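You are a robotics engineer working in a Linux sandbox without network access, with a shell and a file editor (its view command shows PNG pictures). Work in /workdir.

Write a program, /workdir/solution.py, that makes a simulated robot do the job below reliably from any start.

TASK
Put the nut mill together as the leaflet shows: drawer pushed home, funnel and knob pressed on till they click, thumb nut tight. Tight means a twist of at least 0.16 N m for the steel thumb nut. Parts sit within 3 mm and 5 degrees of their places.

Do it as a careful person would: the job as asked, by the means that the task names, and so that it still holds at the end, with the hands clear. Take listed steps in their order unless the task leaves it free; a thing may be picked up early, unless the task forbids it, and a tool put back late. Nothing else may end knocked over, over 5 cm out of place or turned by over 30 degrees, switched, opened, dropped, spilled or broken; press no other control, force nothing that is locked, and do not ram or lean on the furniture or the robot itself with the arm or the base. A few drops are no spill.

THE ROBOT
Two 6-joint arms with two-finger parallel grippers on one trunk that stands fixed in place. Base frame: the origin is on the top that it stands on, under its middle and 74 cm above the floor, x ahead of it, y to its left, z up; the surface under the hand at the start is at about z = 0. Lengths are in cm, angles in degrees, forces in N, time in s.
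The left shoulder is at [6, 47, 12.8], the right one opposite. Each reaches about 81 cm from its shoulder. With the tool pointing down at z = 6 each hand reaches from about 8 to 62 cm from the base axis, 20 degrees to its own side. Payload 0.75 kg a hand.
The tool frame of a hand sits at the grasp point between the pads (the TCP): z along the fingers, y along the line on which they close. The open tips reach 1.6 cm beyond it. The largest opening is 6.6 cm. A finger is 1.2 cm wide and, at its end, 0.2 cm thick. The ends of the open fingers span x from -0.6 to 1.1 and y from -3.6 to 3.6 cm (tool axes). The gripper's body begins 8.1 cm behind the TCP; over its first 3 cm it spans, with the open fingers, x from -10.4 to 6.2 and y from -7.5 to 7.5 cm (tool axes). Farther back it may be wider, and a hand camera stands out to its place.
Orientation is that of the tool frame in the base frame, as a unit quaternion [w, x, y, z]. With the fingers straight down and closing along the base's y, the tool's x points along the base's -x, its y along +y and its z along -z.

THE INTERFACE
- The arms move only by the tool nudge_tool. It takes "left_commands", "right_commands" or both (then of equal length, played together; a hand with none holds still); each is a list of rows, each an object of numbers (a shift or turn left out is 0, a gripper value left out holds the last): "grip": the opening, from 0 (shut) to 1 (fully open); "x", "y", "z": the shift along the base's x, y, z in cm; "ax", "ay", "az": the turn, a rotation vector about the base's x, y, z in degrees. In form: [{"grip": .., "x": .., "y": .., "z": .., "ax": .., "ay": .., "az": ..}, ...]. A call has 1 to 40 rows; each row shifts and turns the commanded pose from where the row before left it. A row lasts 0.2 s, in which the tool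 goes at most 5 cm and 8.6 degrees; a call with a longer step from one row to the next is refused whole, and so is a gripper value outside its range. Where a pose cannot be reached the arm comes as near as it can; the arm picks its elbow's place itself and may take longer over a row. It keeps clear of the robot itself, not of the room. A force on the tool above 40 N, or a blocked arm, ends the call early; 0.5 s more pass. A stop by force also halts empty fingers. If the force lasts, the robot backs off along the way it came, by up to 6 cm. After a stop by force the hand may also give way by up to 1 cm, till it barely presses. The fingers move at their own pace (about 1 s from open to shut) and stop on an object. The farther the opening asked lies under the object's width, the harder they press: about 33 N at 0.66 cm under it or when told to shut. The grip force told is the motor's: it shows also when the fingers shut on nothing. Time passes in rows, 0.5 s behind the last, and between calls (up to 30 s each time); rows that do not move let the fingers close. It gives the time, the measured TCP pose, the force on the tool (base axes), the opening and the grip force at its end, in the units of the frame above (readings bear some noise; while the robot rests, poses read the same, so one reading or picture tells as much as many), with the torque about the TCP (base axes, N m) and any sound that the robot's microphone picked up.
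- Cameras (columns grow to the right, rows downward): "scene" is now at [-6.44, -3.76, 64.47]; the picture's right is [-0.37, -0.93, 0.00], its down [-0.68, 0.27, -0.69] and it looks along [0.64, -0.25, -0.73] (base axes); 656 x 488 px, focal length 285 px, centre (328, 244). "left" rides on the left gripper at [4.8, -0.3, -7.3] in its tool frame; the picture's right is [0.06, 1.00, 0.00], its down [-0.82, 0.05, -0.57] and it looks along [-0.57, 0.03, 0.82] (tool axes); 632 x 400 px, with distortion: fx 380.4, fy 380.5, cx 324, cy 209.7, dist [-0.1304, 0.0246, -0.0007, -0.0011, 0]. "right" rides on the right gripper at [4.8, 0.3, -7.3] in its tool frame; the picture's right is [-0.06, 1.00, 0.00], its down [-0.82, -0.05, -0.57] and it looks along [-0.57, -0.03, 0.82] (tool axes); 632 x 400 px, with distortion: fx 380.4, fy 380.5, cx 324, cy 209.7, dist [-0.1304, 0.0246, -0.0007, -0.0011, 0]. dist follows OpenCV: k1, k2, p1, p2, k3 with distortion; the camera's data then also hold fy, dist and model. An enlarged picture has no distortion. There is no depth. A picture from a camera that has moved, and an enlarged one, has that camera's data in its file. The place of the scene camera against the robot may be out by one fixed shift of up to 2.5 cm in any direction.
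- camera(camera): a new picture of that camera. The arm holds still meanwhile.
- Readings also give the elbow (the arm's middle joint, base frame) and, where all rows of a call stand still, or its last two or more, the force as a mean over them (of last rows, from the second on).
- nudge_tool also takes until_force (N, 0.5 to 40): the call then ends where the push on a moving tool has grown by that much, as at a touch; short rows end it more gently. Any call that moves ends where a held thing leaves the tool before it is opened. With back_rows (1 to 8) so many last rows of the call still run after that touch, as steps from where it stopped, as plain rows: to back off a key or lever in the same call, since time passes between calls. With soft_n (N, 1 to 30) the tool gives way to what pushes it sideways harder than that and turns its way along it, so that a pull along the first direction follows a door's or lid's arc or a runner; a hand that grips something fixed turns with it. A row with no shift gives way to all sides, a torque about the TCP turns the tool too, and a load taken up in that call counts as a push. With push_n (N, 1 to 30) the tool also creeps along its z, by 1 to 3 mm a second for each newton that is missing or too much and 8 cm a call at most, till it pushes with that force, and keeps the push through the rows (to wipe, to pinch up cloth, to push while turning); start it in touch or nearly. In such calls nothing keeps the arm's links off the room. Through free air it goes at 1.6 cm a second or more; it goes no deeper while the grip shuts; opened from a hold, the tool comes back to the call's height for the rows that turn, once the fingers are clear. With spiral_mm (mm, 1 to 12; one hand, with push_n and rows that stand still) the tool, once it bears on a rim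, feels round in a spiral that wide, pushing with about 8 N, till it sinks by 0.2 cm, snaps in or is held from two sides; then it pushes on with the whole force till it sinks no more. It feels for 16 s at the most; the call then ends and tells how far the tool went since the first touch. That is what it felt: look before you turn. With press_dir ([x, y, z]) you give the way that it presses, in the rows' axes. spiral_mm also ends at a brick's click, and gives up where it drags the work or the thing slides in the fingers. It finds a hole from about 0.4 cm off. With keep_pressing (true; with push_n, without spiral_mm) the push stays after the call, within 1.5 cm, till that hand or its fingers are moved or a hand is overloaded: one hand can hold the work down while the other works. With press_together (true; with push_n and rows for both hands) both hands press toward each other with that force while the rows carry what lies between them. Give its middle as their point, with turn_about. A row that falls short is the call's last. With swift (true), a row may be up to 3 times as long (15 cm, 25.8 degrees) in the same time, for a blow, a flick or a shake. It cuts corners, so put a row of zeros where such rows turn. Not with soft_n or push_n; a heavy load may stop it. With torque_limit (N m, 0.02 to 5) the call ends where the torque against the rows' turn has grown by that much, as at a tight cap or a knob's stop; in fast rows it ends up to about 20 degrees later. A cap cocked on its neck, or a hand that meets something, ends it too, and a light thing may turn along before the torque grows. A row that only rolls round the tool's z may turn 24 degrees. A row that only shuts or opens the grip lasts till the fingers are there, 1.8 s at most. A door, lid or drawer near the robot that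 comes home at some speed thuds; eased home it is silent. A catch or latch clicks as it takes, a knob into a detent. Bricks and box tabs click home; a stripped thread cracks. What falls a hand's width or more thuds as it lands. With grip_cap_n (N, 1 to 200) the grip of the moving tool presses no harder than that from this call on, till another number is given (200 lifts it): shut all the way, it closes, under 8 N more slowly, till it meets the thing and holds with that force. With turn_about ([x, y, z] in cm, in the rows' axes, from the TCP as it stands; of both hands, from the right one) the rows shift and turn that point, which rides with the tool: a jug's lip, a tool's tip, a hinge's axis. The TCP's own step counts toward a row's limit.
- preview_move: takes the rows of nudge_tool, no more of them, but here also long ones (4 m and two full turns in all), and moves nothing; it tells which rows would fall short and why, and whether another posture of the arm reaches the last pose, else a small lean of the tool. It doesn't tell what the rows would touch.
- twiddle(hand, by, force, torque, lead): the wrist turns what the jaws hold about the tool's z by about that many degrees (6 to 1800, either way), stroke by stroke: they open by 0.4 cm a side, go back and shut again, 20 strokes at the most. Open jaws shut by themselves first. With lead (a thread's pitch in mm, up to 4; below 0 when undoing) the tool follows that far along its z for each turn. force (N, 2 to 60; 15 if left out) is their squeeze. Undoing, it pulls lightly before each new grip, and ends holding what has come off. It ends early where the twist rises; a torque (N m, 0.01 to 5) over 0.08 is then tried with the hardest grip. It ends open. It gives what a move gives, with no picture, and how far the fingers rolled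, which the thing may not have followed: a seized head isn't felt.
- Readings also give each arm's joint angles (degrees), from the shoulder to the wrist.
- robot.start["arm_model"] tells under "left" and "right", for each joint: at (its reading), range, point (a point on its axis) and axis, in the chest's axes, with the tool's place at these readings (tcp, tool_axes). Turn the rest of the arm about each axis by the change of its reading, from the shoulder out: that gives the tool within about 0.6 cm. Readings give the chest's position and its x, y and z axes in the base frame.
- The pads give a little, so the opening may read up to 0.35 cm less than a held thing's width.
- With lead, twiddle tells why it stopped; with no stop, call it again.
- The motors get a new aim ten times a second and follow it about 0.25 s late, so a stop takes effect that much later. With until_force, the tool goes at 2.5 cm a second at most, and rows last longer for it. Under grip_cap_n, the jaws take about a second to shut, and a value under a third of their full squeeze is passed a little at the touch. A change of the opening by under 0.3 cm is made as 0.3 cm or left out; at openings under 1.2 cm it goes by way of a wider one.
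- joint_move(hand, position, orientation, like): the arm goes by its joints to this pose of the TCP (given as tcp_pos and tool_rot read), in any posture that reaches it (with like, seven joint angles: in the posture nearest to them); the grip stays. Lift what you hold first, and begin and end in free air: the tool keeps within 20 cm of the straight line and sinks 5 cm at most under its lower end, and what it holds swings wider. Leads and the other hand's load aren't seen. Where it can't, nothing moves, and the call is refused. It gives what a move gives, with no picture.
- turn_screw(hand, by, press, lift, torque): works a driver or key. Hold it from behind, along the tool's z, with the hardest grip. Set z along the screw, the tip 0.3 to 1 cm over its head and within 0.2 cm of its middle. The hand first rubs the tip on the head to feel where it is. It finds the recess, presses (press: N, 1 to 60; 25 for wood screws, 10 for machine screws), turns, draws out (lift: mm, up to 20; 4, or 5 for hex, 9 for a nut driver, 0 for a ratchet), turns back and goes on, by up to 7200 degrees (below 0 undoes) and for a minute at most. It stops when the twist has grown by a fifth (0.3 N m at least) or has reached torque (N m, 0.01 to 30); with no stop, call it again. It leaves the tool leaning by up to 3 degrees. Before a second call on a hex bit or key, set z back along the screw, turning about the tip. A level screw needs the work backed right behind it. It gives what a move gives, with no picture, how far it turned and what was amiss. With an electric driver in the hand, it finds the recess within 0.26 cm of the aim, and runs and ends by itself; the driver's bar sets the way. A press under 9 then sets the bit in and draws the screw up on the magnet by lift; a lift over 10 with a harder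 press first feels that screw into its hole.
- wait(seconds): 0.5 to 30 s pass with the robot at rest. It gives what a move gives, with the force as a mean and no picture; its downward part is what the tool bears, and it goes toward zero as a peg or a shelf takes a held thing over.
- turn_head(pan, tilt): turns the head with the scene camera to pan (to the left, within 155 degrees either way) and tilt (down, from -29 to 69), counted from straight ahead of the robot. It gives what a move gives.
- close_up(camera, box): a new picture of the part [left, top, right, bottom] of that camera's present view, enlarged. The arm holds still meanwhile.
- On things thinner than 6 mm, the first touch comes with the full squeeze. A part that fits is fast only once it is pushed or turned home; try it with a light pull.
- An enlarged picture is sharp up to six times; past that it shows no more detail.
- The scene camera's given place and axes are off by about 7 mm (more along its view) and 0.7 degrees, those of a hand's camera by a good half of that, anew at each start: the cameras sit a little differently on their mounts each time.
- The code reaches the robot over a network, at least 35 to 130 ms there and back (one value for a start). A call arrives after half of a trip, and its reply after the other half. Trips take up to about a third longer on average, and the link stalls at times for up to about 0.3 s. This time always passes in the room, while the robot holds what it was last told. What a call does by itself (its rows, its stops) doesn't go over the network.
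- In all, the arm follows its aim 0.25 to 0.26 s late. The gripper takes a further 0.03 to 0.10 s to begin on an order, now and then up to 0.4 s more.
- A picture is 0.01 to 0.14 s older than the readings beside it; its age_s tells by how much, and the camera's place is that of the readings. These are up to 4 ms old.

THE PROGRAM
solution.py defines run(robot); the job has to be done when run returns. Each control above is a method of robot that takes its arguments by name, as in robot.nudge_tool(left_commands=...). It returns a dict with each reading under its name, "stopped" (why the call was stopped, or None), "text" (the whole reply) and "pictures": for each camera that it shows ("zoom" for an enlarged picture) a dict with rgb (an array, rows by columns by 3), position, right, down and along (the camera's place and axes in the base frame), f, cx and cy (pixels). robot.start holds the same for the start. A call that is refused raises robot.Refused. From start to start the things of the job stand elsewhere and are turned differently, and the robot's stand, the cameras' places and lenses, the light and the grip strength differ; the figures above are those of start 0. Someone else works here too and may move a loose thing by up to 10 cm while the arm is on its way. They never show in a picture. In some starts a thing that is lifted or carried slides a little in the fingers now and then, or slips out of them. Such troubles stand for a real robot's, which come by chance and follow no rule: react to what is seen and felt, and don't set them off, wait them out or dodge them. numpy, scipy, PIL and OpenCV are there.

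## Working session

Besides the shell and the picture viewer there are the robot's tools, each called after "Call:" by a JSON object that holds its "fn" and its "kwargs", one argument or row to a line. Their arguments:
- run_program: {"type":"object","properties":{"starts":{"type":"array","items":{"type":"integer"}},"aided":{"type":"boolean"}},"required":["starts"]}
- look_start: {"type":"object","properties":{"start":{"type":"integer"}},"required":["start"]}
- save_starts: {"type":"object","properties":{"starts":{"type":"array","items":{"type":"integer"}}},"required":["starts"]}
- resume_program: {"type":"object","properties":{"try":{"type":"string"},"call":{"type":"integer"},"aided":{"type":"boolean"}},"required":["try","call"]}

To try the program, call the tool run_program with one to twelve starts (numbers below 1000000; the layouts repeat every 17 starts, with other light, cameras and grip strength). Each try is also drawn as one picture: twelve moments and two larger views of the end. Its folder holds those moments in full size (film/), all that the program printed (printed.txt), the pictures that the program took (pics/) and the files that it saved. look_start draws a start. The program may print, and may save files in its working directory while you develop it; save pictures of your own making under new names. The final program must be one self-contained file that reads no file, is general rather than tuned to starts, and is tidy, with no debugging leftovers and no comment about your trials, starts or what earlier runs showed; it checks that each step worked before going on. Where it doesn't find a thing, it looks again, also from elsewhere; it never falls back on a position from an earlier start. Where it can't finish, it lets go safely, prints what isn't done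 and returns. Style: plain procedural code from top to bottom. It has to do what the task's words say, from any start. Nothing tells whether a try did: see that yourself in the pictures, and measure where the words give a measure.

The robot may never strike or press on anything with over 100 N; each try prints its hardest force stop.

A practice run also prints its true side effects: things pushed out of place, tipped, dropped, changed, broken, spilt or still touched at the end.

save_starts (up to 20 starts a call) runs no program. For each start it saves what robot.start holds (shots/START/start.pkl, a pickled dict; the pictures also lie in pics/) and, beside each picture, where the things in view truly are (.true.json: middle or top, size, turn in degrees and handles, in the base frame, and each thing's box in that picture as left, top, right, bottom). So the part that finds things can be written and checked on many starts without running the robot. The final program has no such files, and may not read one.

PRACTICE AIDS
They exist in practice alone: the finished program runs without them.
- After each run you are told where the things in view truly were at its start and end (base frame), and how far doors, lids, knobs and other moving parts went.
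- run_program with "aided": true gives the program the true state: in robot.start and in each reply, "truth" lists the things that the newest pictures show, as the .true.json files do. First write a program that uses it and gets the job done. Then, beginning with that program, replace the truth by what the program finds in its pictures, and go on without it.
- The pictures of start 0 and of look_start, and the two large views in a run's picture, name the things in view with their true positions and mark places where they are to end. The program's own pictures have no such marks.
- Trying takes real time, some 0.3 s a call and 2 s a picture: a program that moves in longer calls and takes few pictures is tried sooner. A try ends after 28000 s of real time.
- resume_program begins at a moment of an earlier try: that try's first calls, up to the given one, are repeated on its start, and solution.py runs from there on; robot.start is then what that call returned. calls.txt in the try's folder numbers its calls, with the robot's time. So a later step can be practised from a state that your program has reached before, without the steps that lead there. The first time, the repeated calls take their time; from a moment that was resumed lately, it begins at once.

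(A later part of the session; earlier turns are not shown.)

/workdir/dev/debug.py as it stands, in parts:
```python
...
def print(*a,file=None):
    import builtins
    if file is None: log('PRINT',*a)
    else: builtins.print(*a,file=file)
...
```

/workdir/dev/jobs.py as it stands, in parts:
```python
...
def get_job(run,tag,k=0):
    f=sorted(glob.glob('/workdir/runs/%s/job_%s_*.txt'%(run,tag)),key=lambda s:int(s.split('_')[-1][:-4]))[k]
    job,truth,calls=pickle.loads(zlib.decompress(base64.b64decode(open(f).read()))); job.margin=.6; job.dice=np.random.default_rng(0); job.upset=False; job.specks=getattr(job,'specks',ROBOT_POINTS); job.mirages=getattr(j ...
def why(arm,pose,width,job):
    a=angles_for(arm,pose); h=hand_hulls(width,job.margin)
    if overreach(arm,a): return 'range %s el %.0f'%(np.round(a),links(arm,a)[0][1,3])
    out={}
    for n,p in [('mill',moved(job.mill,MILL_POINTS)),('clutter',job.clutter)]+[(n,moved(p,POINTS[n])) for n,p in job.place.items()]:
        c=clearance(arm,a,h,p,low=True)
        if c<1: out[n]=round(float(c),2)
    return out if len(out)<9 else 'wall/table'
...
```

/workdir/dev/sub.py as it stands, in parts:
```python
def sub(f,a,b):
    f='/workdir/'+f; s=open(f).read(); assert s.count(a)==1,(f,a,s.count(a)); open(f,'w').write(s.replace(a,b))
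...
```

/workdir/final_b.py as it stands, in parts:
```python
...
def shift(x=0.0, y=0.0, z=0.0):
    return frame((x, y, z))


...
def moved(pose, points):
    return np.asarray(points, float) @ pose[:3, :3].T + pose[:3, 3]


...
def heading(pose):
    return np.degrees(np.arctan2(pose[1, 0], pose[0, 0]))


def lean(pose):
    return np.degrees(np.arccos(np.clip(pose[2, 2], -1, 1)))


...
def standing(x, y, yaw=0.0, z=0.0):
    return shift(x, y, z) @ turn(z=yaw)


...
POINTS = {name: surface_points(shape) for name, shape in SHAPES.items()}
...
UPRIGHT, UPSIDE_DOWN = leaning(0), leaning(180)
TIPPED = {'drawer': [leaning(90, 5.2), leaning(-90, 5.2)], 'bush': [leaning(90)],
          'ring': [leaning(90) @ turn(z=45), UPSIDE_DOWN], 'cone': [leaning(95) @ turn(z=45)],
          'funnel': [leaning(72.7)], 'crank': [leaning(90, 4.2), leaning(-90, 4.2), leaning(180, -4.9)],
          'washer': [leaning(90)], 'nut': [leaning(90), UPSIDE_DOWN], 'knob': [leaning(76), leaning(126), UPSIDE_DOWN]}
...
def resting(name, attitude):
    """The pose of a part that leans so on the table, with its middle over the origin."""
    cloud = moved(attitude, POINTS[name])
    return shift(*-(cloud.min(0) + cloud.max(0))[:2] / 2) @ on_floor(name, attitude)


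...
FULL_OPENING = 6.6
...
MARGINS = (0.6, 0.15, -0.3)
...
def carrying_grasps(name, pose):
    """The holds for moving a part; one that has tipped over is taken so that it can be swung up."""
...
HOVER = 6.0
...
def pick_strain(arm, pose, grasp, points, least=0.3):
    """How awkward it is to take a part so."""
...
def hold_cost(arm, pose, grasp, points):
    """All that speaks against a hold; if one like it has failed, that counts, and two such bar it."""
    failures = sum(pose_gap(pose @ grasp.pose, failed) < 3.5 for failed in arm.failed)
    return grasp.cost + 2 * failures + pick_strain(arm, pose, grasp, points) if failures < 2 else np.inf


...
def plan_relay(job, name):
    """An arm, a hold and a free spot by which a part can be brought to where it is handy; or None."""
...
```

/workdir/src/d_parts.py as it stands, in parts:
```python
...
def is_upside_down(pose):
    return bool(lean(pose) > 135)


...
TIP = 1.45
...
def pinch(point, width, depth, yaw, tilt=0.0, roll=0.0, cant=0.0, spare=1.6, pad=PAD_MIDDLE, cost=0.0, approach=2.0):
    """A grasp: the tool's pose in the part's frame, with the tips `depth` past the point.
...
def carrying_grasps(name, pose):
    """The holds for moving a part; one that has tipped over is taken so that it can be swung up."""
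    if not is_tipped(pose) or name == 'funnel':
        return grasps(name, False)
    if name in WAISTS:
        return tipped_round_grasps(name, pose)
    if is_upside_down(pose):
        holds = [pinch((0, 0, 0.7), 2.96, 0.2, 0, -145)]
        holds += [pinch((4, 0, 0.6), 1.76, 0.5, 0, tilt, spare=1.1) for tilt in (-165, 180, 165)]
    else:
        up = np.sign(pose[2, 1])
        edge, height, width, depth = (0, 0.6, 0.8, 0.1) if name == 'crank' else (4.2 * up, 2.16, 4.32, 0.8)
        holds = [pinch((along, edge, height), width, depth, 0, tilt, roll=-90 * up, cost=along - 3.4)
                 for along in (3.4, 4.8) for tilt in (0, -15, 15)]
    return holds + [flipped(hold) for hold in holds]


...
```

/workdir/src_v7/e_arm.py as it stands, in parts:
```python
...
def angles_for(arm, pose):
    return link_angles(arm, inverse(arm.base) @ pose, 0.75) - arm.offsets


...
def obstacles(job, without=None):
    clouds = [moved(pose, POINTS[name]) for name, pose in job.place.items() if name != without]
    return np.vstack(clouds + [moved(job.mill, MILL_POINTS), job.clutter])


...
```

```bash
cd /workdir; export OMP_NUM_THREADS=1 OPENBLAS_NUM_THREADS=1; cat > dev/t40.py <<'E'
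exec(open('/workdir/dev/jobs.py').read())
import time
job=get_job('062_start123','crank')
print(job.place['crank'][:3,3], heading(job.place['crank']))
c=job.clutter; print('clutter near', c[(c[:,1]<-45)&(c[:,0]>20)&(c[:,0]<50)&(c[:,2]<12)].round(1)[::12][:30].tolist())
pose=standing(35.3,-53.2,-5)@resting('crank',TIPPED['crank'][2]); job.place['crank']=pose
print(pose.round(2))
arm=job.right
for m in MARGINS:
    job.margin=m; others=obstacles(job,without='crank'); points=np.vstack([others,moved(pose,POINTS['crank'])])
    for g in carrying_grasps('crank',pose):
        at=pose@g.pose
        print(m,'%.1f'%hold_cost(arm,pose,g,points),np.round(angles_for(arm,at)),why(arm,at,g.opening,job),why(arm,at@shift(z=-HOVER),FULL_OPENING,job))
    t=time.time(); r=plan_relay(job,'crank'); print('plan',None if r is None else (r[0].hand,r[2].round(1)),time.time()-t)
E
python3 dev/t40.py; grep -n "^def clearance" -A28 src/e_arm.py
```

```text
[ 33.07 -49.12   0.  ] 1.2853225504214083
clutter near []
[[  0.99  -0.09   0.09  31.23]
 [ -0.09  -1.    -0.01 -52.84]
 [  0.09   0.    -1.     1.53]
 [  0.     0.     0.     1.  ]]
0.6 inf [-21. -15. 166. 133.  14.  31.] range [-21. -15. 166. 133.  14.  31.] el -46 wall/table
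0.6 inf [-14.  -6. 144.   8.  23. 162.] wall/table wall/table
0.6 inf [-12.   0. 133.   1.  42. 170.] range [-12.   0. 133.   1.  42. 170.] el -48 range [-12.  -8. 128.   1.  55. 170.] el -47
0.6 inf [-11.   9. 121.  -1.  60. 172.] range [-11.   9. 121.  -1.  60. 172.] el -49 range [-11.   4. 114.  -1.  72. 172.] el -49
0.6 inf [ -21.  -16.  165.  129.   13. -145.] range [ -21.  -16.  165.  129.   13. -145.] el -46 wall/table
0.6 inf [-14.  -6. 143.   7.  24. -17.] wall/table wall/table
0.6 inf [-12.   1. 132.   1.  43. -10.] wall/table wall/table
0.6 inf [-11.  10. 120.  -1.  60.  -7.] wall/table wall/table
plan None 0.31589770317077637
0.15 inf [-21. -15. 166. 133.  14.  31.] range [-21. -15. 166. 133.  14.  31.] el -46 wall/table
0.15 inf [-14.  -6. 144.   8.  23. 162.] wall/table wall/table
0.15 inf [-12.   0. 133.   1.  42. 170.] range [-12.   0. 133.   1.  42. 170.] el -48 range [-12.  -8. 128.   1.  55. 170.] el -47
0.15 inf [-11.   9. 121.  -1.  60. 172.] range [-11.   9. 121.  -1.  60. 172.] el -49 range [-11.   4. 114.  -1.  72. 172.] el -49
0.15 inf [ -21.  -16.  165.  129.   13. -145.] range [ -21.  -16.  165.  129.   13. -145.] el -46 wall/table
0.15 inf [-14.  -6. 143.   7.  24. -17.] wall/table wall/table
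0.15 inf [-12.   1. 132.   1.  43. -10.] wall/table wall/table
0.15 inf [-11.  10. 120.  -1.  60.  -7.] wall/table wall/table
plan None 0.2997114658355713
-0.3 inf [-21. -15. 166. 133.  14.  31.] range [-21. -15. 166. 133.  14.  31.] el -46 wall/table
-0.3 inf [-14.  -6. 144.   8.  23. 162.] wall/table wall/table
-0.3 inf [-12.   0. 133.   1.  42. 170.] range [-12.   0. 133.   1.  42. 170.] el -48 range [-12.  -8. 128.   1.  55. 170.] el -47
-0.3 inf [-11.   9. 121.  -1.  60. 172.] range [-11.   9. 121.  -1.  60. 172.] el -49 range [-11.   4. 114.  -1.  72. 172.] el -49
-0.3 inf [ -21.  -16.  165.  129.   13. -145.] range [ -21.  -16.  165.  129.   13. -145.] el -46 wall/table
-0.3 inf [-14.  -6. 143.   7.  24. -17.] wall/table wall/table
-0.3 inf [-12.   1. 132.   1.  43. -10.] wall/table wall/table
-0.3 inf [-11.  10. 120.  -1.  60.  -7.] wall/table wall/table
plan None 0.30515432357788086
253:def clearance(arm, angles, hulls, points, low=False, leeway=0.0):
254-    """How far hand and forearm keep from the points, the room's sides and, unless working low, the table."""
255-    if overreach(arm, angles) > leeway:
256-        return -np.inf
257-    forearm, pose = (arm.base @ each for each in links(arm, angles + arm.offsets))
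258-    corners = moved(pose, hulls[..., [[0, 2, 4], [0, 3, 4], [1, 2, 4], [1, 3, 4]]].reshape(-1, 3))
259-    if low and corners[:, 2].min() < -0.05:
260-        return -np.inf
261-    local = moved(inverse(pose), points)
262-    near = (np.abs(local[:, :2]).max(1) < 16) & (local[:, 2] < hulls[..., 4].max() + 4)
263-    high = points[:, 2] > min(forearm[2, 3], pose[2, 3] - HAND * pose[2, 2]) - 8
264-    return min(4.0, 4.0 if low else corners[:, 2].min(), HAND_LIMIT - np.abs(corners[:, 1]).max(),
265-               hull_distance(hulls, local[near]), hull_distance(FOREARM_HULL, moved(inverse(forearm), points[high])))
266-
267-
268-def raised(arm, angles, height):
269-    """Joint angles that take the tool up to this height, as nearly as the arm can."""
270-    pose = pose_at(arm, angles)
271-    pose = shift(z=max(0.0, height - pose[2, 3])) @ pose
272-    inward = unit((arm.shoulder - pose[:3, 3]) * [1, 1, 0])
273-    for _ in range(30):
274-        higher = angles_for(arm, pose)
275-        if higher[2] < WELL_BENT:
276-            pose = shift(*inward) @ pose
277-        elif abs(links(arm, higher)[0][1, 3]) > ELBOW_LIMIT - 0.3:
278-            pose = shift(*-inward) @ pose
279-        else:
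280-            break
281-    higher[5] = angles[5] + wrap(higher[5] - angles[5])
```

```bash
cd /workdir; export OMP_NUM_THREADS=1 OPENBLAS_NUM_THREADS=1; grep -n "HAND_LIMIT\|ELBOW_LIMIT" src/*.py | head -5; cat > dev/t41.py <<'E'
exec(open('/workdir/dev/jobs.py').read())
import sys
job=get_job('062_start123','knob'); job.place.pop('knob'); job.margin=MARGINS[-1]
for name in sys.argv[1:]:
    place=dict(job.place)
    for k,att in enumerate([UPRIGHT]+TIPPED[name][:1]+TIPPED[name][-1:]*(len(TIPPED[name])>1)):
        out=[]
        for y in (-48,-51,-53,-55,-57):
            row=[]
            for x in (25,35,45):
                ok=0
                for yaw in range(-5,355,30):
                    pose=standing(x,y,yaw)@resting(name,att)
                    if np.abs(moved(pose,POINTS[name])[:,1]).max()>61.5: ok+=1; continue
                    pts=np.vstack([obstacles(job),moved(pose,POINTS[name])])
                    gs=carrying_grasps(name,pose); gs=sorted(gs,key=lambda g:(pose@g.pose)[1,2])
                    ok+=any(np.isfinite(pick_strain(job.right,pose,g,pts)) for g in gs)
                row.append('%2d'%(12-ok))
            out.append('%d: %s'%(y,' '.join(row)))
        print(name,'%3.0f'%lean(att),' | '.join(out),flush=True)
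E
(timeout 560 python3 dev/t41.py crank knob nut washer > /tmp/a.txt 2>&1 &); timeout 560 python3 dev/t41.py funnel cone ring > /tmp/b.txt 2>&1; sleep 20; echo "barred yaws of 12, at x=25,35,45"; cat /tmp/a.txt /tmp/b.txt
```

```text
src/e_arm.py:12:HAND_LIMIT, ELBOW_LIMIT = 59.8, 52.0
src/e_arm.py:98:    return max(0.0, *(JOINT_LOW - angles), *(angles - JOINT_HIGH), abs(links(arm, angles)[0][1, 3]) - ELBOW_LIMIT)
src/e_arm.py:264:    return min(4.0, 4.0 if low else corners[:, 2].min(), HAND_LIMIT - np.abs(corners[:, 1]).max(),
src/e_arm.py:277:        elif abs(links(arm, higher)[0][1, 3]) > ELBOW_LIMIT - 0.3:
barred yaws of 12, at x=25,35,45
crank   0 -48:  0  0  0 | -51:  0  0  0 | -53:  0  0  0 | -55:  3  2  2 | -57:  6  4  4
crank  90 -48:  0  0  0 | -51:  0  0  0 | -53:  4  3  3 | -55:  9  9  9 | -57:  6  6  6
crank 175 -48:  0  0  0 | -51:  0  0  0 | -53:  4  4  4 | -55:  8  7  8 | -57:  6  5  5
knob   0 -48:  0  0  0 | -51:  0  0  0 | -53:  0  0  0 | -55:  0  0  0 | -57:  0  0  0
knob  76 -48:  0  0  0 | -51:  0  0  0 | -53:  0  0  0 | -55:  0  0  0 | -57:  1  0  1
knob 180 -48:  0  0  0 | -51:  0  0  0 | -53:  0  0  0 | -55:  0  0  0 | -57:  0  0  0
nut   0 -48:  0  0  0 | -51:  0  0  0 | -53:  0  0  0 | -55:  0  0  0 | -57:  0  0  0
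nut  90 -48:  0  0  0 | -51:  0  0  0 | -53:  0  0  0 | -55:  0  0  0 | -57:  2  0  4
nut 180 -48:  0  0  0 | -51:  0  0  0 | -53:  0  0  0 | -55:  0  0  0 | -57:  0  0  0
washer   0 -48:  0  0  0 | -51:  0  0  0 | -53:  0  0  0 | -55:  0  0  0 | -57:  0  0  0
funnel   0 -48:  0  0  0 | -51:  0  0  0 | -53:  0  0  0 | -55:  0  0  0 | -57:  0  0  0
funnel  73 -48:  1  2  2 | -51:  3  3  4 | -53:  4  3  4 | -55:  4  5  5 | -57:  0  0  0
cone   0 -48:  0  0  0 | -51:  0  0  0 | -53:  0  0  0 | -55:  0  0  0 | -57:  0  0  0
cone  95 -48:  0  0  0 | -51:  0  0  0 | -53:  2  2  2 | -55:  5  4  4 | -57:  7  6  8
ring   0 -48:  0  0  0 | -51:  0  0  0 | -53:  0  0  0 | -55:  0  0  0 | -57:  0  0  0
ring  90 -48:  0  0  0 | -51:  0  0  0 | -53:  0  0  0 | -55:  0  0  0 | -57:  2  2  2
ring 180 -48:  0  0  0 | -51:  0  0  0 | -53:  0  0  0 | -55:  0  0  0 | -57:  0  0  0
```

```bash
cd /workdir; cat dev/e15.py; grep -n "^def take_stock" -A3 src/j_main.py >/dev/null; grep -n "^def survey" -A75 src/g_find.py | cut -d- -f2- | head -120
```

```text
import random
EXP=SimpleNamespace(rnd=None,armed=None,done=set(),last=None)
def _co(r,arm,name,grasp):
    if EXP.rnd is None: EXP.rnd=random.Random(int(arm.job.mill[0,3]*1e4))
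    EXP.armed=None
    if name not in EXP.done and name not in arm.job.fitted and 'crank' not in arm.job.fitted[:0]:
        EXP.done.add(name)
        if EXP.rnd.random()<0.55 and short_of_seat(arm.job,name,arm.taken_from) is None:
            EXP.armed=(0,EXP.rnd.randint(2,5)) if EXP.rnd.random()<0.4 else (1,EXP.rnd.randint(2,12))
wrap_fn('close_on',_co)
_call15=call
def call(job,control,**k):
    for arm in (job.left,job.right):
        key=arm.hand+'_commands'
        if control=='nudge_tool' and key in k and arm.held and EXP.armed and len(k[key])>2:
            skip,row=EXP.armed
            if skip: EXP.armed=(0,row); break
            EXP.armed=None; row=min(row,len(k[key])-1); rows=[dict(r) for r in k[key][:row+2]]
            rows[row-1]['grip']=min(1.0,(opening(arm)+2.0)/6.6)
            name=arm.held; _call15(job,control,**{key:rows}); _call15(job,'wait',seconds=1.5)
            arm.held=None; arm.lead=np.zeros(6); EXP.last=name
            log('PRINT EXP dropped',name,'row',row,'tool',f2(tool(arm)[:3,3]))
            raise Trouble('dropped on purpose')
    return _call15(job,control,**k)
def _ts(r,job,name):
    if EXP.last:
        n=EXP.last; EXP.last=None; t=DBG.truth.get(n,{}); p=job.place.get(n)
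        fix=job.mill@inverse(truth_pose(DBG.truth['mill']))
        log('PRINT EXP lies',n,'true',np.round(moved(fix,t['centre']),1),'tilt',t['tilt'],'| est',None if p is None else (np.round(moved(p,(POINTS[n].min(0)+POINTS[n].max(0))/2),1),round(lean(p))))
wrap_fn('take_stock',_ts)
318:def survey(job, parts=True):
    """With both hands out of the way, find anew the loose parts and the clutter that the scene camera sees."""
    stand_back(job.right)
    stand_back(job.left)
    job.overview = scene_view(job)
    if parts:
        for name in list(job.place):
            if name not in job.fitted and short_of_seat(job, name) is None and not is_still_there(job, name):
                del job.place[name]
        view = scene_view(job, table_grid(*WORK_AREA, 4.0).reshape(-1, 3))
        spot_parts(job, view, lambda points: scene_view(job, points))
        if job.upset and missing_parts(job):
            spot_on_mill(job, mill_view(job))
    map_clutter(job)


def cells_in_sight(arm, angles, cells):
    lens = lens_at(arm, pose_at(arm, angles))
    spots = pixels(lens, cells)
    seen = in_picture(lens, spots, 25) & (spots[:, 1] < lens.centre[1])
    seen &= np.linalg.norm(cells - lens.pose[:3, 3], axis=1) < 45
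    seen[seen] = ~hidden(things_in_sight(arm.job), cells[seen], lens.pose[:3, 3])
    return seen


def search(job, names):
    """Look for these parts with the hands' cameras, first where the scene camera cannot see; True if all are found."""
    cells = table_grid(*WORK_AREA, 1.5).reshape(-1, 3) + (0, 0, 0.3)
    taken = hidden(things_in_sight(job) + [(ROBOT, np.eye(4))], cells, (30, -15, 1e4))
    cells = cells[~taken & (KDTree(job.clutter[:, :2]).query(cells[:, :2])[0] > 1.5)]
    doubt = np.where(hidden(things_in_sight(job), cells, job.overview.pose[:3, 3]), 1.0, 0.05)
    neighbours = KDTree(cells).query_ball_point(cells, 6)
    for _ in range(12):
        if all(name in job.place for name in names):
            break
        middle = np.argmax([doubt[near].sum() for near in neighbours])
        options = [(doubt[cells_in_sight(arm, angles, cells)].sum() / (1 + (arm is job.left)), arm, angles)
                   for arm in (job.right, job.left) if arm.sightings and arm.held is None
                   for angles in viewpoints(arm, cells[middle], (24, 32), (-30, -15, 0, 15), (0, 20), 2.5)
                   if pose_at(arm, angles)[2, 3] > 14]
        doubt[neighbours[middle]] *= 0.5
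        for _, arm, angles in sorted(options, key=lambda option: -option[0] * job.dice.uniform(0.8, 1.2))[:6]:
            path = clear_path(arm, angles)
            if path:
                stand_back(other_arm(arm))
                play_rows(arm, path)
                set_opening(arm, FULL_OPENING)
                view = hand_view(arm)
                view.blockers.append((ROBOT, np.eye(4)))
                spot_parts(job, view, lambda points: hand_view(arm, points, most=2.0))
                doubt[cells_in_sight(arm, angles, cells)] *= 0.02
                break
    survey(job, parts=False)
    return all(name in job.place for name in names)
```

```bash
cd /workdir; export OMP_NUM_THREADS=1 OPENBLAS_NUM_THREADS=1; python3 - <<'E'
exec(open('dev/sub.py').read())
sub('src/d_parts.py',"""    if is_upside_down(pose):
        holds = [pinch((0, 0, 0.7), 2.96, 0.2, 0, -145)]
        holds += [pinch((4, 0, 0.6), 1.76, 0.5, 0, tilt, spare=1.1) for tilt in (-165, 180, 165)]
    else:
        up = np.sign(pose[2, 1])
        edge, height, width, depth = (0, 0.6, 0.8, 0.1) if name == 'crank' else (4.2 * up, 2.16, 4.32, 0.8)
        holds = [pinch((along, edge, height), width, depth, 0, tilt, roll=-90 * up, cost=along - 3.4)
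                 for along in (3.4, 4.8) for tilt in (0, -15, 15)]
""","""    cants = range(-24, 25, 8) if name == 'crank' else (0,)
    if is_upside_down(pose):
        holds = [pinch((0, 0, 0.7), 2.96, 0.2, 0, -145)]
        holds += [pinch((4, 0, 0.6), 1.76, 0.5, 0, tilt, cant=cant, spare=1.1)
                  for tilt in (-150, -165, 180, 165, 150) for cant in cants]
    else:
        up = np.sign(pose[2, 1])
        edge, height, width, depth = (0, 0.6, 0.8, 0.1) if name == 'crank' else (4.2 * up, 2.16, 4.32, 0.8)
        holds = [pinch((along, edge, height), width, depth, 0, tilt, -90 * up, cant, cost=along - 3.4)
                 for along in (3.4, 4.8) for tilt in (0, -15, 15) for cant in cants]
""")
E
python3 - <<'E'
s=open('/workdir/dev/t41.py').read().replace("TIPPED[name][:1]+","TIPPED[name][:2-(name!='crank')]+").replace(">61.5",">60.3")
open('/workdir/dev/t41.py','w').write(s)
E
python3 dev/t41.py crank; python3 dev/t40.py | grep plan; python3 - <<'E'
exec(open('/workdir/dev/views.py').read())
pose=resting('crank',TIPPED['crank'][2])
for g in carrying_grasps('crank',pose)[:36:7]: print('%.1f'%g.cost,(pose@g.pose)[:3,2],moved(pose@g.pose,(0,0,TIP)))
E
```

```text
crank   0 -48:  0  0  0 | -51:  0  0  0 | -53:  0  0  0 | -55:  3  2  2 | -57:  3  3  3
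crank  90 -48:  0  0  0 | -51:  0  0  0 | -53:  0  0  0 | -55:  0  0  0 | -57:  2  2  2
crank  90 -48:  0  0  0 | -51:  0  0  0 | -53:  0  0  0 | -55:  0  0  0 | -57:  1  1  1
crank 175 -48:  0  0  0 | -51:  0  0  0 | -53:  0  0  0 | -55:  0  0  0 | -57:  3  3  3
plan ('right', array([[ -0.5,   0.9,  -0. ,  14. ],
plan ('right', array([[ -0.5,   0.9,  -0. ,  14. ],
plan ('right', array([[ -0.5,   0.9,  -0. ,  11. ],
9.7 [ 0.64 -0.   -0.77] [-4.11 -0.    0.5 ]
14.8 [ 0.57  0.35 -0.75] [0.   0.23 0.75]
15.8 [ 0.33  0.39 -0.86] [-0.15  0.23  0.75]
16.8 [ 0.08  0.41 -0.91] [-0.29  0.2   0.79]
15.8 [-0.18  0.39 -0.9 ] [-0.42  0.17  0.86]
14.8 [-0.43  0.35 -0.83] [-0.52  0.12  0.96]
```

```bash
cd /workdir && md5sum solution.py final_b.py && ls dev src && cat dev/mk.sh && cat dev/e15.py && ls runs | tail -5
```

```text
3d7d5500479c2c8342c5d22c83748b8d  solution.py
3d7d5500479c2c8342c5d22c83748b8d  final_b.py
dev:
base.py
cal.pkl
cal0.py
calls.py
debug.py
e1.py
e10.py
e11.py
e12.py
e13.py
e14.py
e15.py
e2.py
e20.py
e21.py
e3.py
e4.py
e5.py
e6.py
e7.py
e8.py
e9.py
elb.py
endt.py
fb.py
fb2.py
fb3.py
fe.py
ff.py
ff2.py
fp.py
hooks.py
jobs.py
kin.py
lay.py
lg.sh
load.py
mc.py
mk.sh
ml.py
mont.py
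ov.py
parts.py
peek.py
plan2.py
plan_test.py
plot.py
poses.pkl
pts.py
res.sh
sag.pkl
slips.py
sm.sh
sm2.sh
sub.py
sv.py
t1.py
t10.py
t11.py
t12.py
t13.py
t14.py
t15.py
t16.py
t17.py
t18.py
t19.py
t2.py
t20.py
t21.py
t22.py
t23.py
t24.py
t25.py
t26.py
t27.py
t28.py
t29.py
t3.py
t30.py
t31.py
t32.py
t33.py
t34.py
t35.py
t36.py
t37.py
t38.py
t39.py
t4.py
t40.py
t41.py
t5.py
t6.py
t7.py
t8.py
t9.py
views.py
vis.py

src:
a_head.py
b_solid.py
c_view.py
d_parts.py
e_arm.py
f_look.py
g_find.py
h_hold.py
i_fit.py
j_main.py
#!/bin/bash
cd /workdir; cat src/*.py > solution.py; for f in "$@"; do cat dev/$f.py >> solution.py; done; python3 -m py_compile solution.py && wc -l solution.py

import random
EXP=SimpleNamespace(rnd=None,armed=None,done=set(),last=None)
def _co(r,arm,name,grasp):
    if EXP.rnd is None: EXP.rnd=random.Random(int(arm.job.mill[0,3]*1e4))
    EXP.armed=None
    if name not in EXP.done and name not in arm.job.fitted and 'crank' not in arm.job.fitted[:0]:
        EXP.done.add(name)
        if EXP.rnd.random()<0.55 and short_of_seat(arm.job,name,arm.taken_from) is None:
            EXP.armed=(0,EXP.rnd.randint(2,5)) if EXP.rnd.random()<0.4 else (1,EXP.rnd.randint(2,12))
wrap_fn('close_on',_co)
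_call15=call
def call(job,control,**k):
    for arm in (job.left,job.right):
        key=arm.hand+'_commands'
        if control=='nudge_tool' and key in k and arm.held and EXP.armed and len(k[key])>2:
            skip,row=EXP.armed
            if skip: EXP.armed=(0,row); break
            EXP.armed=None; row=min(row,len(k[key])-1); rows=[dict(r) for r in k[key][:row+2]]
            rows[row-1]['grip']=min(1.0,(opening(arm)+2.0)/6.6)
            name=arm.held; _call15(job,control,**{key:rows}); _call15(job,'wait',seconds=1.5)
            arm.held=None; arm.lead=np.zeros(6); EXP.last=name
            log('PRINT EXP dropped',name,'row',row,'tool',f2(tool(arm)[:3,3]))
            raise Trouble('dropped on purpose')
    return _call15(job,control,**k)
def _ts(r,job,name):
    if EXP.last:
        n=EXP.last; EXP.last=None; t=DBG.truth.get(n,{}); p=job.place.get(n)
        fix=job.mill@inverse(truth_pose(DBG.truth['mill']))
        log('PRINT EXP lies',n,'true',np.round(moved(fix,t['centre']),1),'tilt',t['tilt'],'| est',None if p is None else (np.round(moved(p,(POINTS[n].min(0)+POINTS[n].max(0))/2),1),round(lean(p))))
wrap_fn('take_stock',_ts)
064_start243
064_start244
064_start245
064_start246
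064_start247
```

```bash
cd /workdir && grep -n "def " src/*.py | head -200 && wc -l src/*.py
```

```text
src/a_head.py:20:def frame(at=(0, 0, 0), rot=None):
src/a_head.py:28:def shift(x=0.0, y=0.0, z=0.0):
src/a_head.py:32:def turn(x=0.0, y=0.0, z=0.0):
src/a_head.py:37:def motion(step):
src/a_head.py:42:def numbers(pose):
src/a_head.py:46:def inverse(pose):
src/a_head.py:50:def moved(pose, points):
src/a_head.py:54:def unit(vectors):
src/a_head.py:58:def dot(a, b):
src/a_head.py:62:def wrap(angle, cycle=360.0):
src/a_head.py:66:def turn_about(point, x=0.0, y=0.0, z=0.0):
src/a_head.py:70:def heading(pose):
src/a_head.py:74:def lean(pose):
src/a_head.py:78:def pose_gap(one, other):
src/a_head.py:83:def standing(x, y, yaw=0.0, z=0.0):
src/a_head.py:87:def leaning(roll, pitch=0.0):
src/b_solid.py:6:def edge_rows(points, tangent, first, second, *rest):
src/b_solid.py:11:def box_edges(low, high, side, step, *rest):
src/b_solid.py:28:def make_solid(kind, extent, place=None, **fields):
src/b_solid.py:35:def block(x, y, z, step=0.3, rounding=0.0, outline=1.0, crease=0.0, pocket=None, inner=1.0):
src/b_solid.py:45:def lathe(profile, step=0.15, place=None, outline=1.0, crease=1.0, sides=1.0, slot=0.0):
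src/b_solid.py:64:def wire(points, weight=1.0):
src/b_solid.py:71:def circle(radius, z, step=0.05, weight=1.0):
src/b_solid.py:76:def screen(*corners):
src/b_solid.py:81:def placed(shape, pose):
src/b_solid.py:85:def side_lines(solid, eye):
src/b_solid.py:102:def slab_span(low, high, origin, ray):
src/b_solid.py:108:def blocks_sight(solid, points, eye):
src/b_solid.py:144:def hidden(things, points, eye):
src/b_solid.py:160:def all_edges(shape, eye):
src/b_solid.py:180:def surface_points(shape, spacing=0.45):
src/c_view.py:4:def make_view(picture):
src/c_view.py:15:def pixels(view, points, camera=None):
src/c_view.py:28:def in_picture(view, spots, margin=4):
src/c_view.py:32:def colours(image, spots):
src/c_view.py:39:def visible_edges(view, shape, pose, gap=3.0):
src/c_view.py:52:def find_edges(edges, reach):
src/c_view.py:68:def misfit(edges, spots, spread):
src/c_view.py:76:def fit_shape(views, shape, pose, slack, reaches=(10, 5, 3), about=None, first=None):
src/c_view.py:113:def best_fit(fits, by='support'):
src/c_view.py:118:def edge_field(view, shrink):
src/c_view.py:130:def slide_search(view, shape, poses, radius, shrink=2, keep=3):
src/d_parts.py:69:def is_tipped(pose):
src/d_parts.py:73:def is_upside_down(pose):
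src/d_parts.py:77:def period(name, pose):
src/d_parts.py:82:def underside(name, pose):
src/d_parts.py:86:def on_floor(name, pose, floor=0.0):
src/d_parts.py:90:def middle_of(name, pose):
src/d_parts.py:94:def resting(name, attitude):
src/d_parts.py:100:def settled(name, pose):
src/d_parts.py:118:def finger_edges(width):
src/d_parts.py:126:def finger_screens(width):
src/d_parts.py:136:def hand_hulls(width, margin):
src/d_parts.py:151:def pinch(point, width, depth, yaw, tilt=0.0, roll=0.0, cant=0.0, spare=1.6, pad=PAD_MIDDLE, cost=0.0, approach=2.0):
src/d_parts.py:162:def flipped(grasp):
src/d_parts.py:173:def grasps(name, fitting):
src/d_parts.py:202:def carrying_grasps(name, pose):
src/d_parts.py:221:def tipped_round_grasps(name, pose):
src/e_arm.py:35:def pose_of(reply, hand):
src/e_arm.py:40:def make_arm(job, hand):
src/e_arm.py:51:def other_arm(arm):
src/e_arm.py:55:def links(arm, angles):
src/e_arm.py:63:def link_angles(arm, pose, slack=0.01):
src/e_arm.py:76:def angles_for(arm, pose):
src/e_arm.py:80:def pose_at(arm, angles):
src/e_arm.py:84:def angles_now(arm):
src/e_arm.py:88:def tool(arm):
src/e_arm.py:92:def opening(arm):
src/e_arm.py:96:def overreach(arm, angles):
src/e_arm.py:101:def borne(angles):
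src/e_arm.py:107:def play_rows(arm, path, may_stop=False, **options):
src/e_arm.py:135:def call(job, control, **arguments):
src/e_arm.py:147:def set_opening(arm, width, **options):
src/e_arm.py:152:def between(start, goal, share):
src/e_arm.py:158:def glide(arm, goal, step=1.5, **options):
src/e_arm.py:167:def settle(arm, goal, point=(0, 0, TIP), aside=0.05, height=0.2, tries=16):
src/e_arm.py:191:def force(arm):
src/e_arm.py:195:def advance(arm, goal, way, step, loose=0.0, ease=0.6):
src/e_arm.py:223:def obstacles(job, without=None):
src/e_arm.py:228:def hull_distance(hulls, points):
src/e_arm.py:241:def loaded_hulls(arm):
src/e_arm.py:253:def clearance(arm, angles, hulls, points, low=False, leeway=0.0):
src/e_arm.py:268:def raised(arm, angles, height):
src/e_arm.py:285:def joint_line(arm, start, goal, step=3.0, swing=6.2):
src/e_arm.py:294:def path_is_clear(arm, path, hulls, points, margin):
src/e_arm.py:307:def clear_path(arm, goal):
src/e_arm.py:325:def plan_path(arm, goal):
src/e_arm.py:332:def travel(arm, goal, **options):
src/e_arm.py:337:def stand_back(arm):
src/f_look.py:5:def box_around(view, points, most):
src/f_look.py:14:def photograph(job, camera, box=None):
src/f_look.py:20:def padded(points, margin):
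src/f_look.py:24:def things_in_sight(job, without=None):
src/f_look.py:28:def arm_blockers(arm):
src/f_look.py:39:def scene_view(job, points=None, most=5.5):
src/f_look.py:47:def lens_at(arm, pose):
src/f_look.py:53:def hand_view(arm, points=None, most=3.0):
src/f_look.py:67:def ground_spot(view, spots, height):
src/f_look.py:76:def viewpoints(arm, target, distances, tilts, leans, margin):
src/f_look.py:91:def upright(pose, z=0.0):
src/f_look.py:95:def mill_view(job):
src/f_look.py:99:def mill_shape(job):
src/f_look.py:103:def sight_mill(view, shape, guess, yaws, radius):
src/f_look.py:114:def spot_mill(job):
src/f_look.py:129:def find_mill(job):
src/f_look.py:141:def refind_mill(job):
src/f_look.py:150:def follow_mill(job, view, height):
src/f_look.py:162:def move_mill(job, pose):
src/f_look.py:168:def align_scene_camera(job):
src/f_look.py:179:def whitener(fit, shift_floor, turn_floor):
src/f_look.py:185:def sight_fingers(arm):
src/f_look.py:198:def calibrate(arm):
src/f_look.py:204:    def residuals(x):
src/f_look.py:217:def calibrate_arm(arm, count):
src/g_find.py:11:def in_work_area(points):
src/g_find.py:15:def table_grid(low, high, step):
src/g_find.py:20:def silhouette(view, things, grow=0.0):
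src/g_find.py:31:def tones(view, known):
src/g_find.py:50:def stands_free(tone, mask):
src/g_find.py:56:def tidied(mask, gap):
src/g_find.py:62:def slid_poses(view, name, poses, radius):
src/g_find.py:73:def fit_among(view, name, poses, radius, slack):
src/g_find.py:80:def fit_near(view, name, pose, radius, yaws=None, sink=0.05):
src/g_find.py:87:def spun(view, name, fit):
src/g_find.py:108:def is_beside_something(job, name, pose, gap):
src/g_find.py:114:def fit_aslant(view, name, fit, floor):
src/g_find.py:126:def ways_to_rest(job, name, spot):
src/g_find.py:132:def fit_any_way(job, view, name, spot, radius):
src/g_find.py:149:def missing_parts(job):
src/g_find.py:153:def spot_part(job, view, name, patch):
src/g_find.py:165:def patches(view, tone):
src/g_find.py:179:def is_mirage(job, name, pose):
src/g_find.py:184:def is_credible(job, view, tone, name, fit, spots=None):
src/g_find.py:200:def among_things(job, view):
src/g_find.py:208:def outlines(job, view, tone, name):
src/g_find.py:225:def note_part(job, view, tone, name, pose):
src/g_find.py:230:def spot_parts(job, view, look):
src/g_find.py:260:def spot_on_mill(job, view):
src/g_find.py:278:def map_clutter(job):
src/g_find.py:306:def is_still_there(job, name):
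src/g_find.py:318:def survey(job, parts=True):
src/g_find.py:334:def cells_in_sight(arm, angles, cells):
src/g_find.py:343:def search(job, names):
src/h_hold.py:9:def turned_seats(job, name):
src/h_hold.py:19:def nearest_seat(job, name, pose):
src/h_hold.py:23:def short_of_seat(job, name, pose=None):
src/h_hold.py:32:def way_in(name, seat):
src/h_hold.py:40:def strain(arm, poses, width, points, least):
src/h_hold.py:53:def pick_strain(arm, pose, grasp, points, least=0.3):
src/h_hold.py:62:def hold_cost(arm, pose, grasp, points):
src/h_hold.py:68:def best_seat(arm, name, grip, width, least=0.0):
src/h_hold.py:75:def fitting_grasp(job, name, pose):
src/h_hold.py:89:def free_spots(job, name, attitude):
src/h_hold.py:109:def set_down_attitudes(name, pose):
src/h_hold.py:120:def rolled_to(name, spot, hold):
src/h_hold.py:128:def is_handy(job, name, pose):
src/h_hold.py:137:def plan_relay(job, name):
src/h_hold.py:158:def look_closely(arm, name):
src/h_hold.py:174:def fit_in_hand(view, name, grip):
src/h_hold.py:192:def measure_grip(arm):
src/h_hold.py:206:def squared_up(grip, grasp, name):
src/h_hold.py:212:def close_on(arm, name, grasp):
src/h_hold.py:238:def take(arm, name, grasp):
src/h_hold.py:247:def carrying(arm, pose):
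src/h_hold.py:252:def let_go(arm, distance):
src/h_hold.py:260:def back_off(arm, distance):
src/h_hold.py:264:def set_down_pose(arm, poses):
src/h_hold.py:279:def put_down(arm, wanted=None):
src/h_hold.py:303:def relay(job, name):
src/i_fit.py:15:def look_at_mill(job, name, least):
src/i_fit.py:46:def refit_crank(job, view, about, slack):
src/i_fit.py:57:def aim_at_seat(arm):
src/i_fit.py:85:def height_over(arm, seat):
src/i_fit.py:89:def peck(arm, line):
src/i_fit.py:107:def lead_on(arm):
src/i_fit.py:123:def lead_drawer_in(arm):
src/i_fit.py:141:def put_on(arm):
src/i_fit.py:154:def push_pose(job, point, direction, width, yaws, tilts):
src/i_fit.py:162:def push_drawer(arm, out):
src/i_fit.py:178:def press_on(arm, name, stride):
src/i_fit.py:195:def roll_wrist(arm, angle, step, **options):
src/i_fit.py:202:def over_nut(arm, yaw, height):
src/i_fit.py:206:def regrip_nut(arm, height, roll, squeeze):
src/i_fit.py:216:def twist_till_tight(arm):
src/i_fit.py:228:def tighten_nut(arm):
src/i_fit.py:252:def point_crank(job):
src/j_main.py:8:def rise(arm):
src/j_main.py:24:def get_ready(job):
src/j_main.py:43:def in_drawers_way(job, name):
src/j_main.py:48:def shut_in_later(job, name):
src/j_main.py:59:def clear_the_way(job, name):
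src/j_main.py:72:def make_room(job, name):
src/j_main.py:80:def fetch(job, name):
src/j_main.py:98:def finish(job, name, short):
src/j_main.py:120:def install(job, name):
src/j_main.py:139:def take_stock(job, name):
src/j_main.py:153:def assemble(job):
src/j_main.py:177:def leave_off(job):
src/j_main.py:189:def run(robot):
    88 src/a_head.py
   191 src/b_solid.py
   147 src/c_view.py
   235 src/d_parts.py
   344 src/e_arm.py
   242 src/f_look.py
   371 src/g_find.py
   315 src/h_hold.py
   265 src/i_fit.py
   199 src/j_main.py
  2397 total
```

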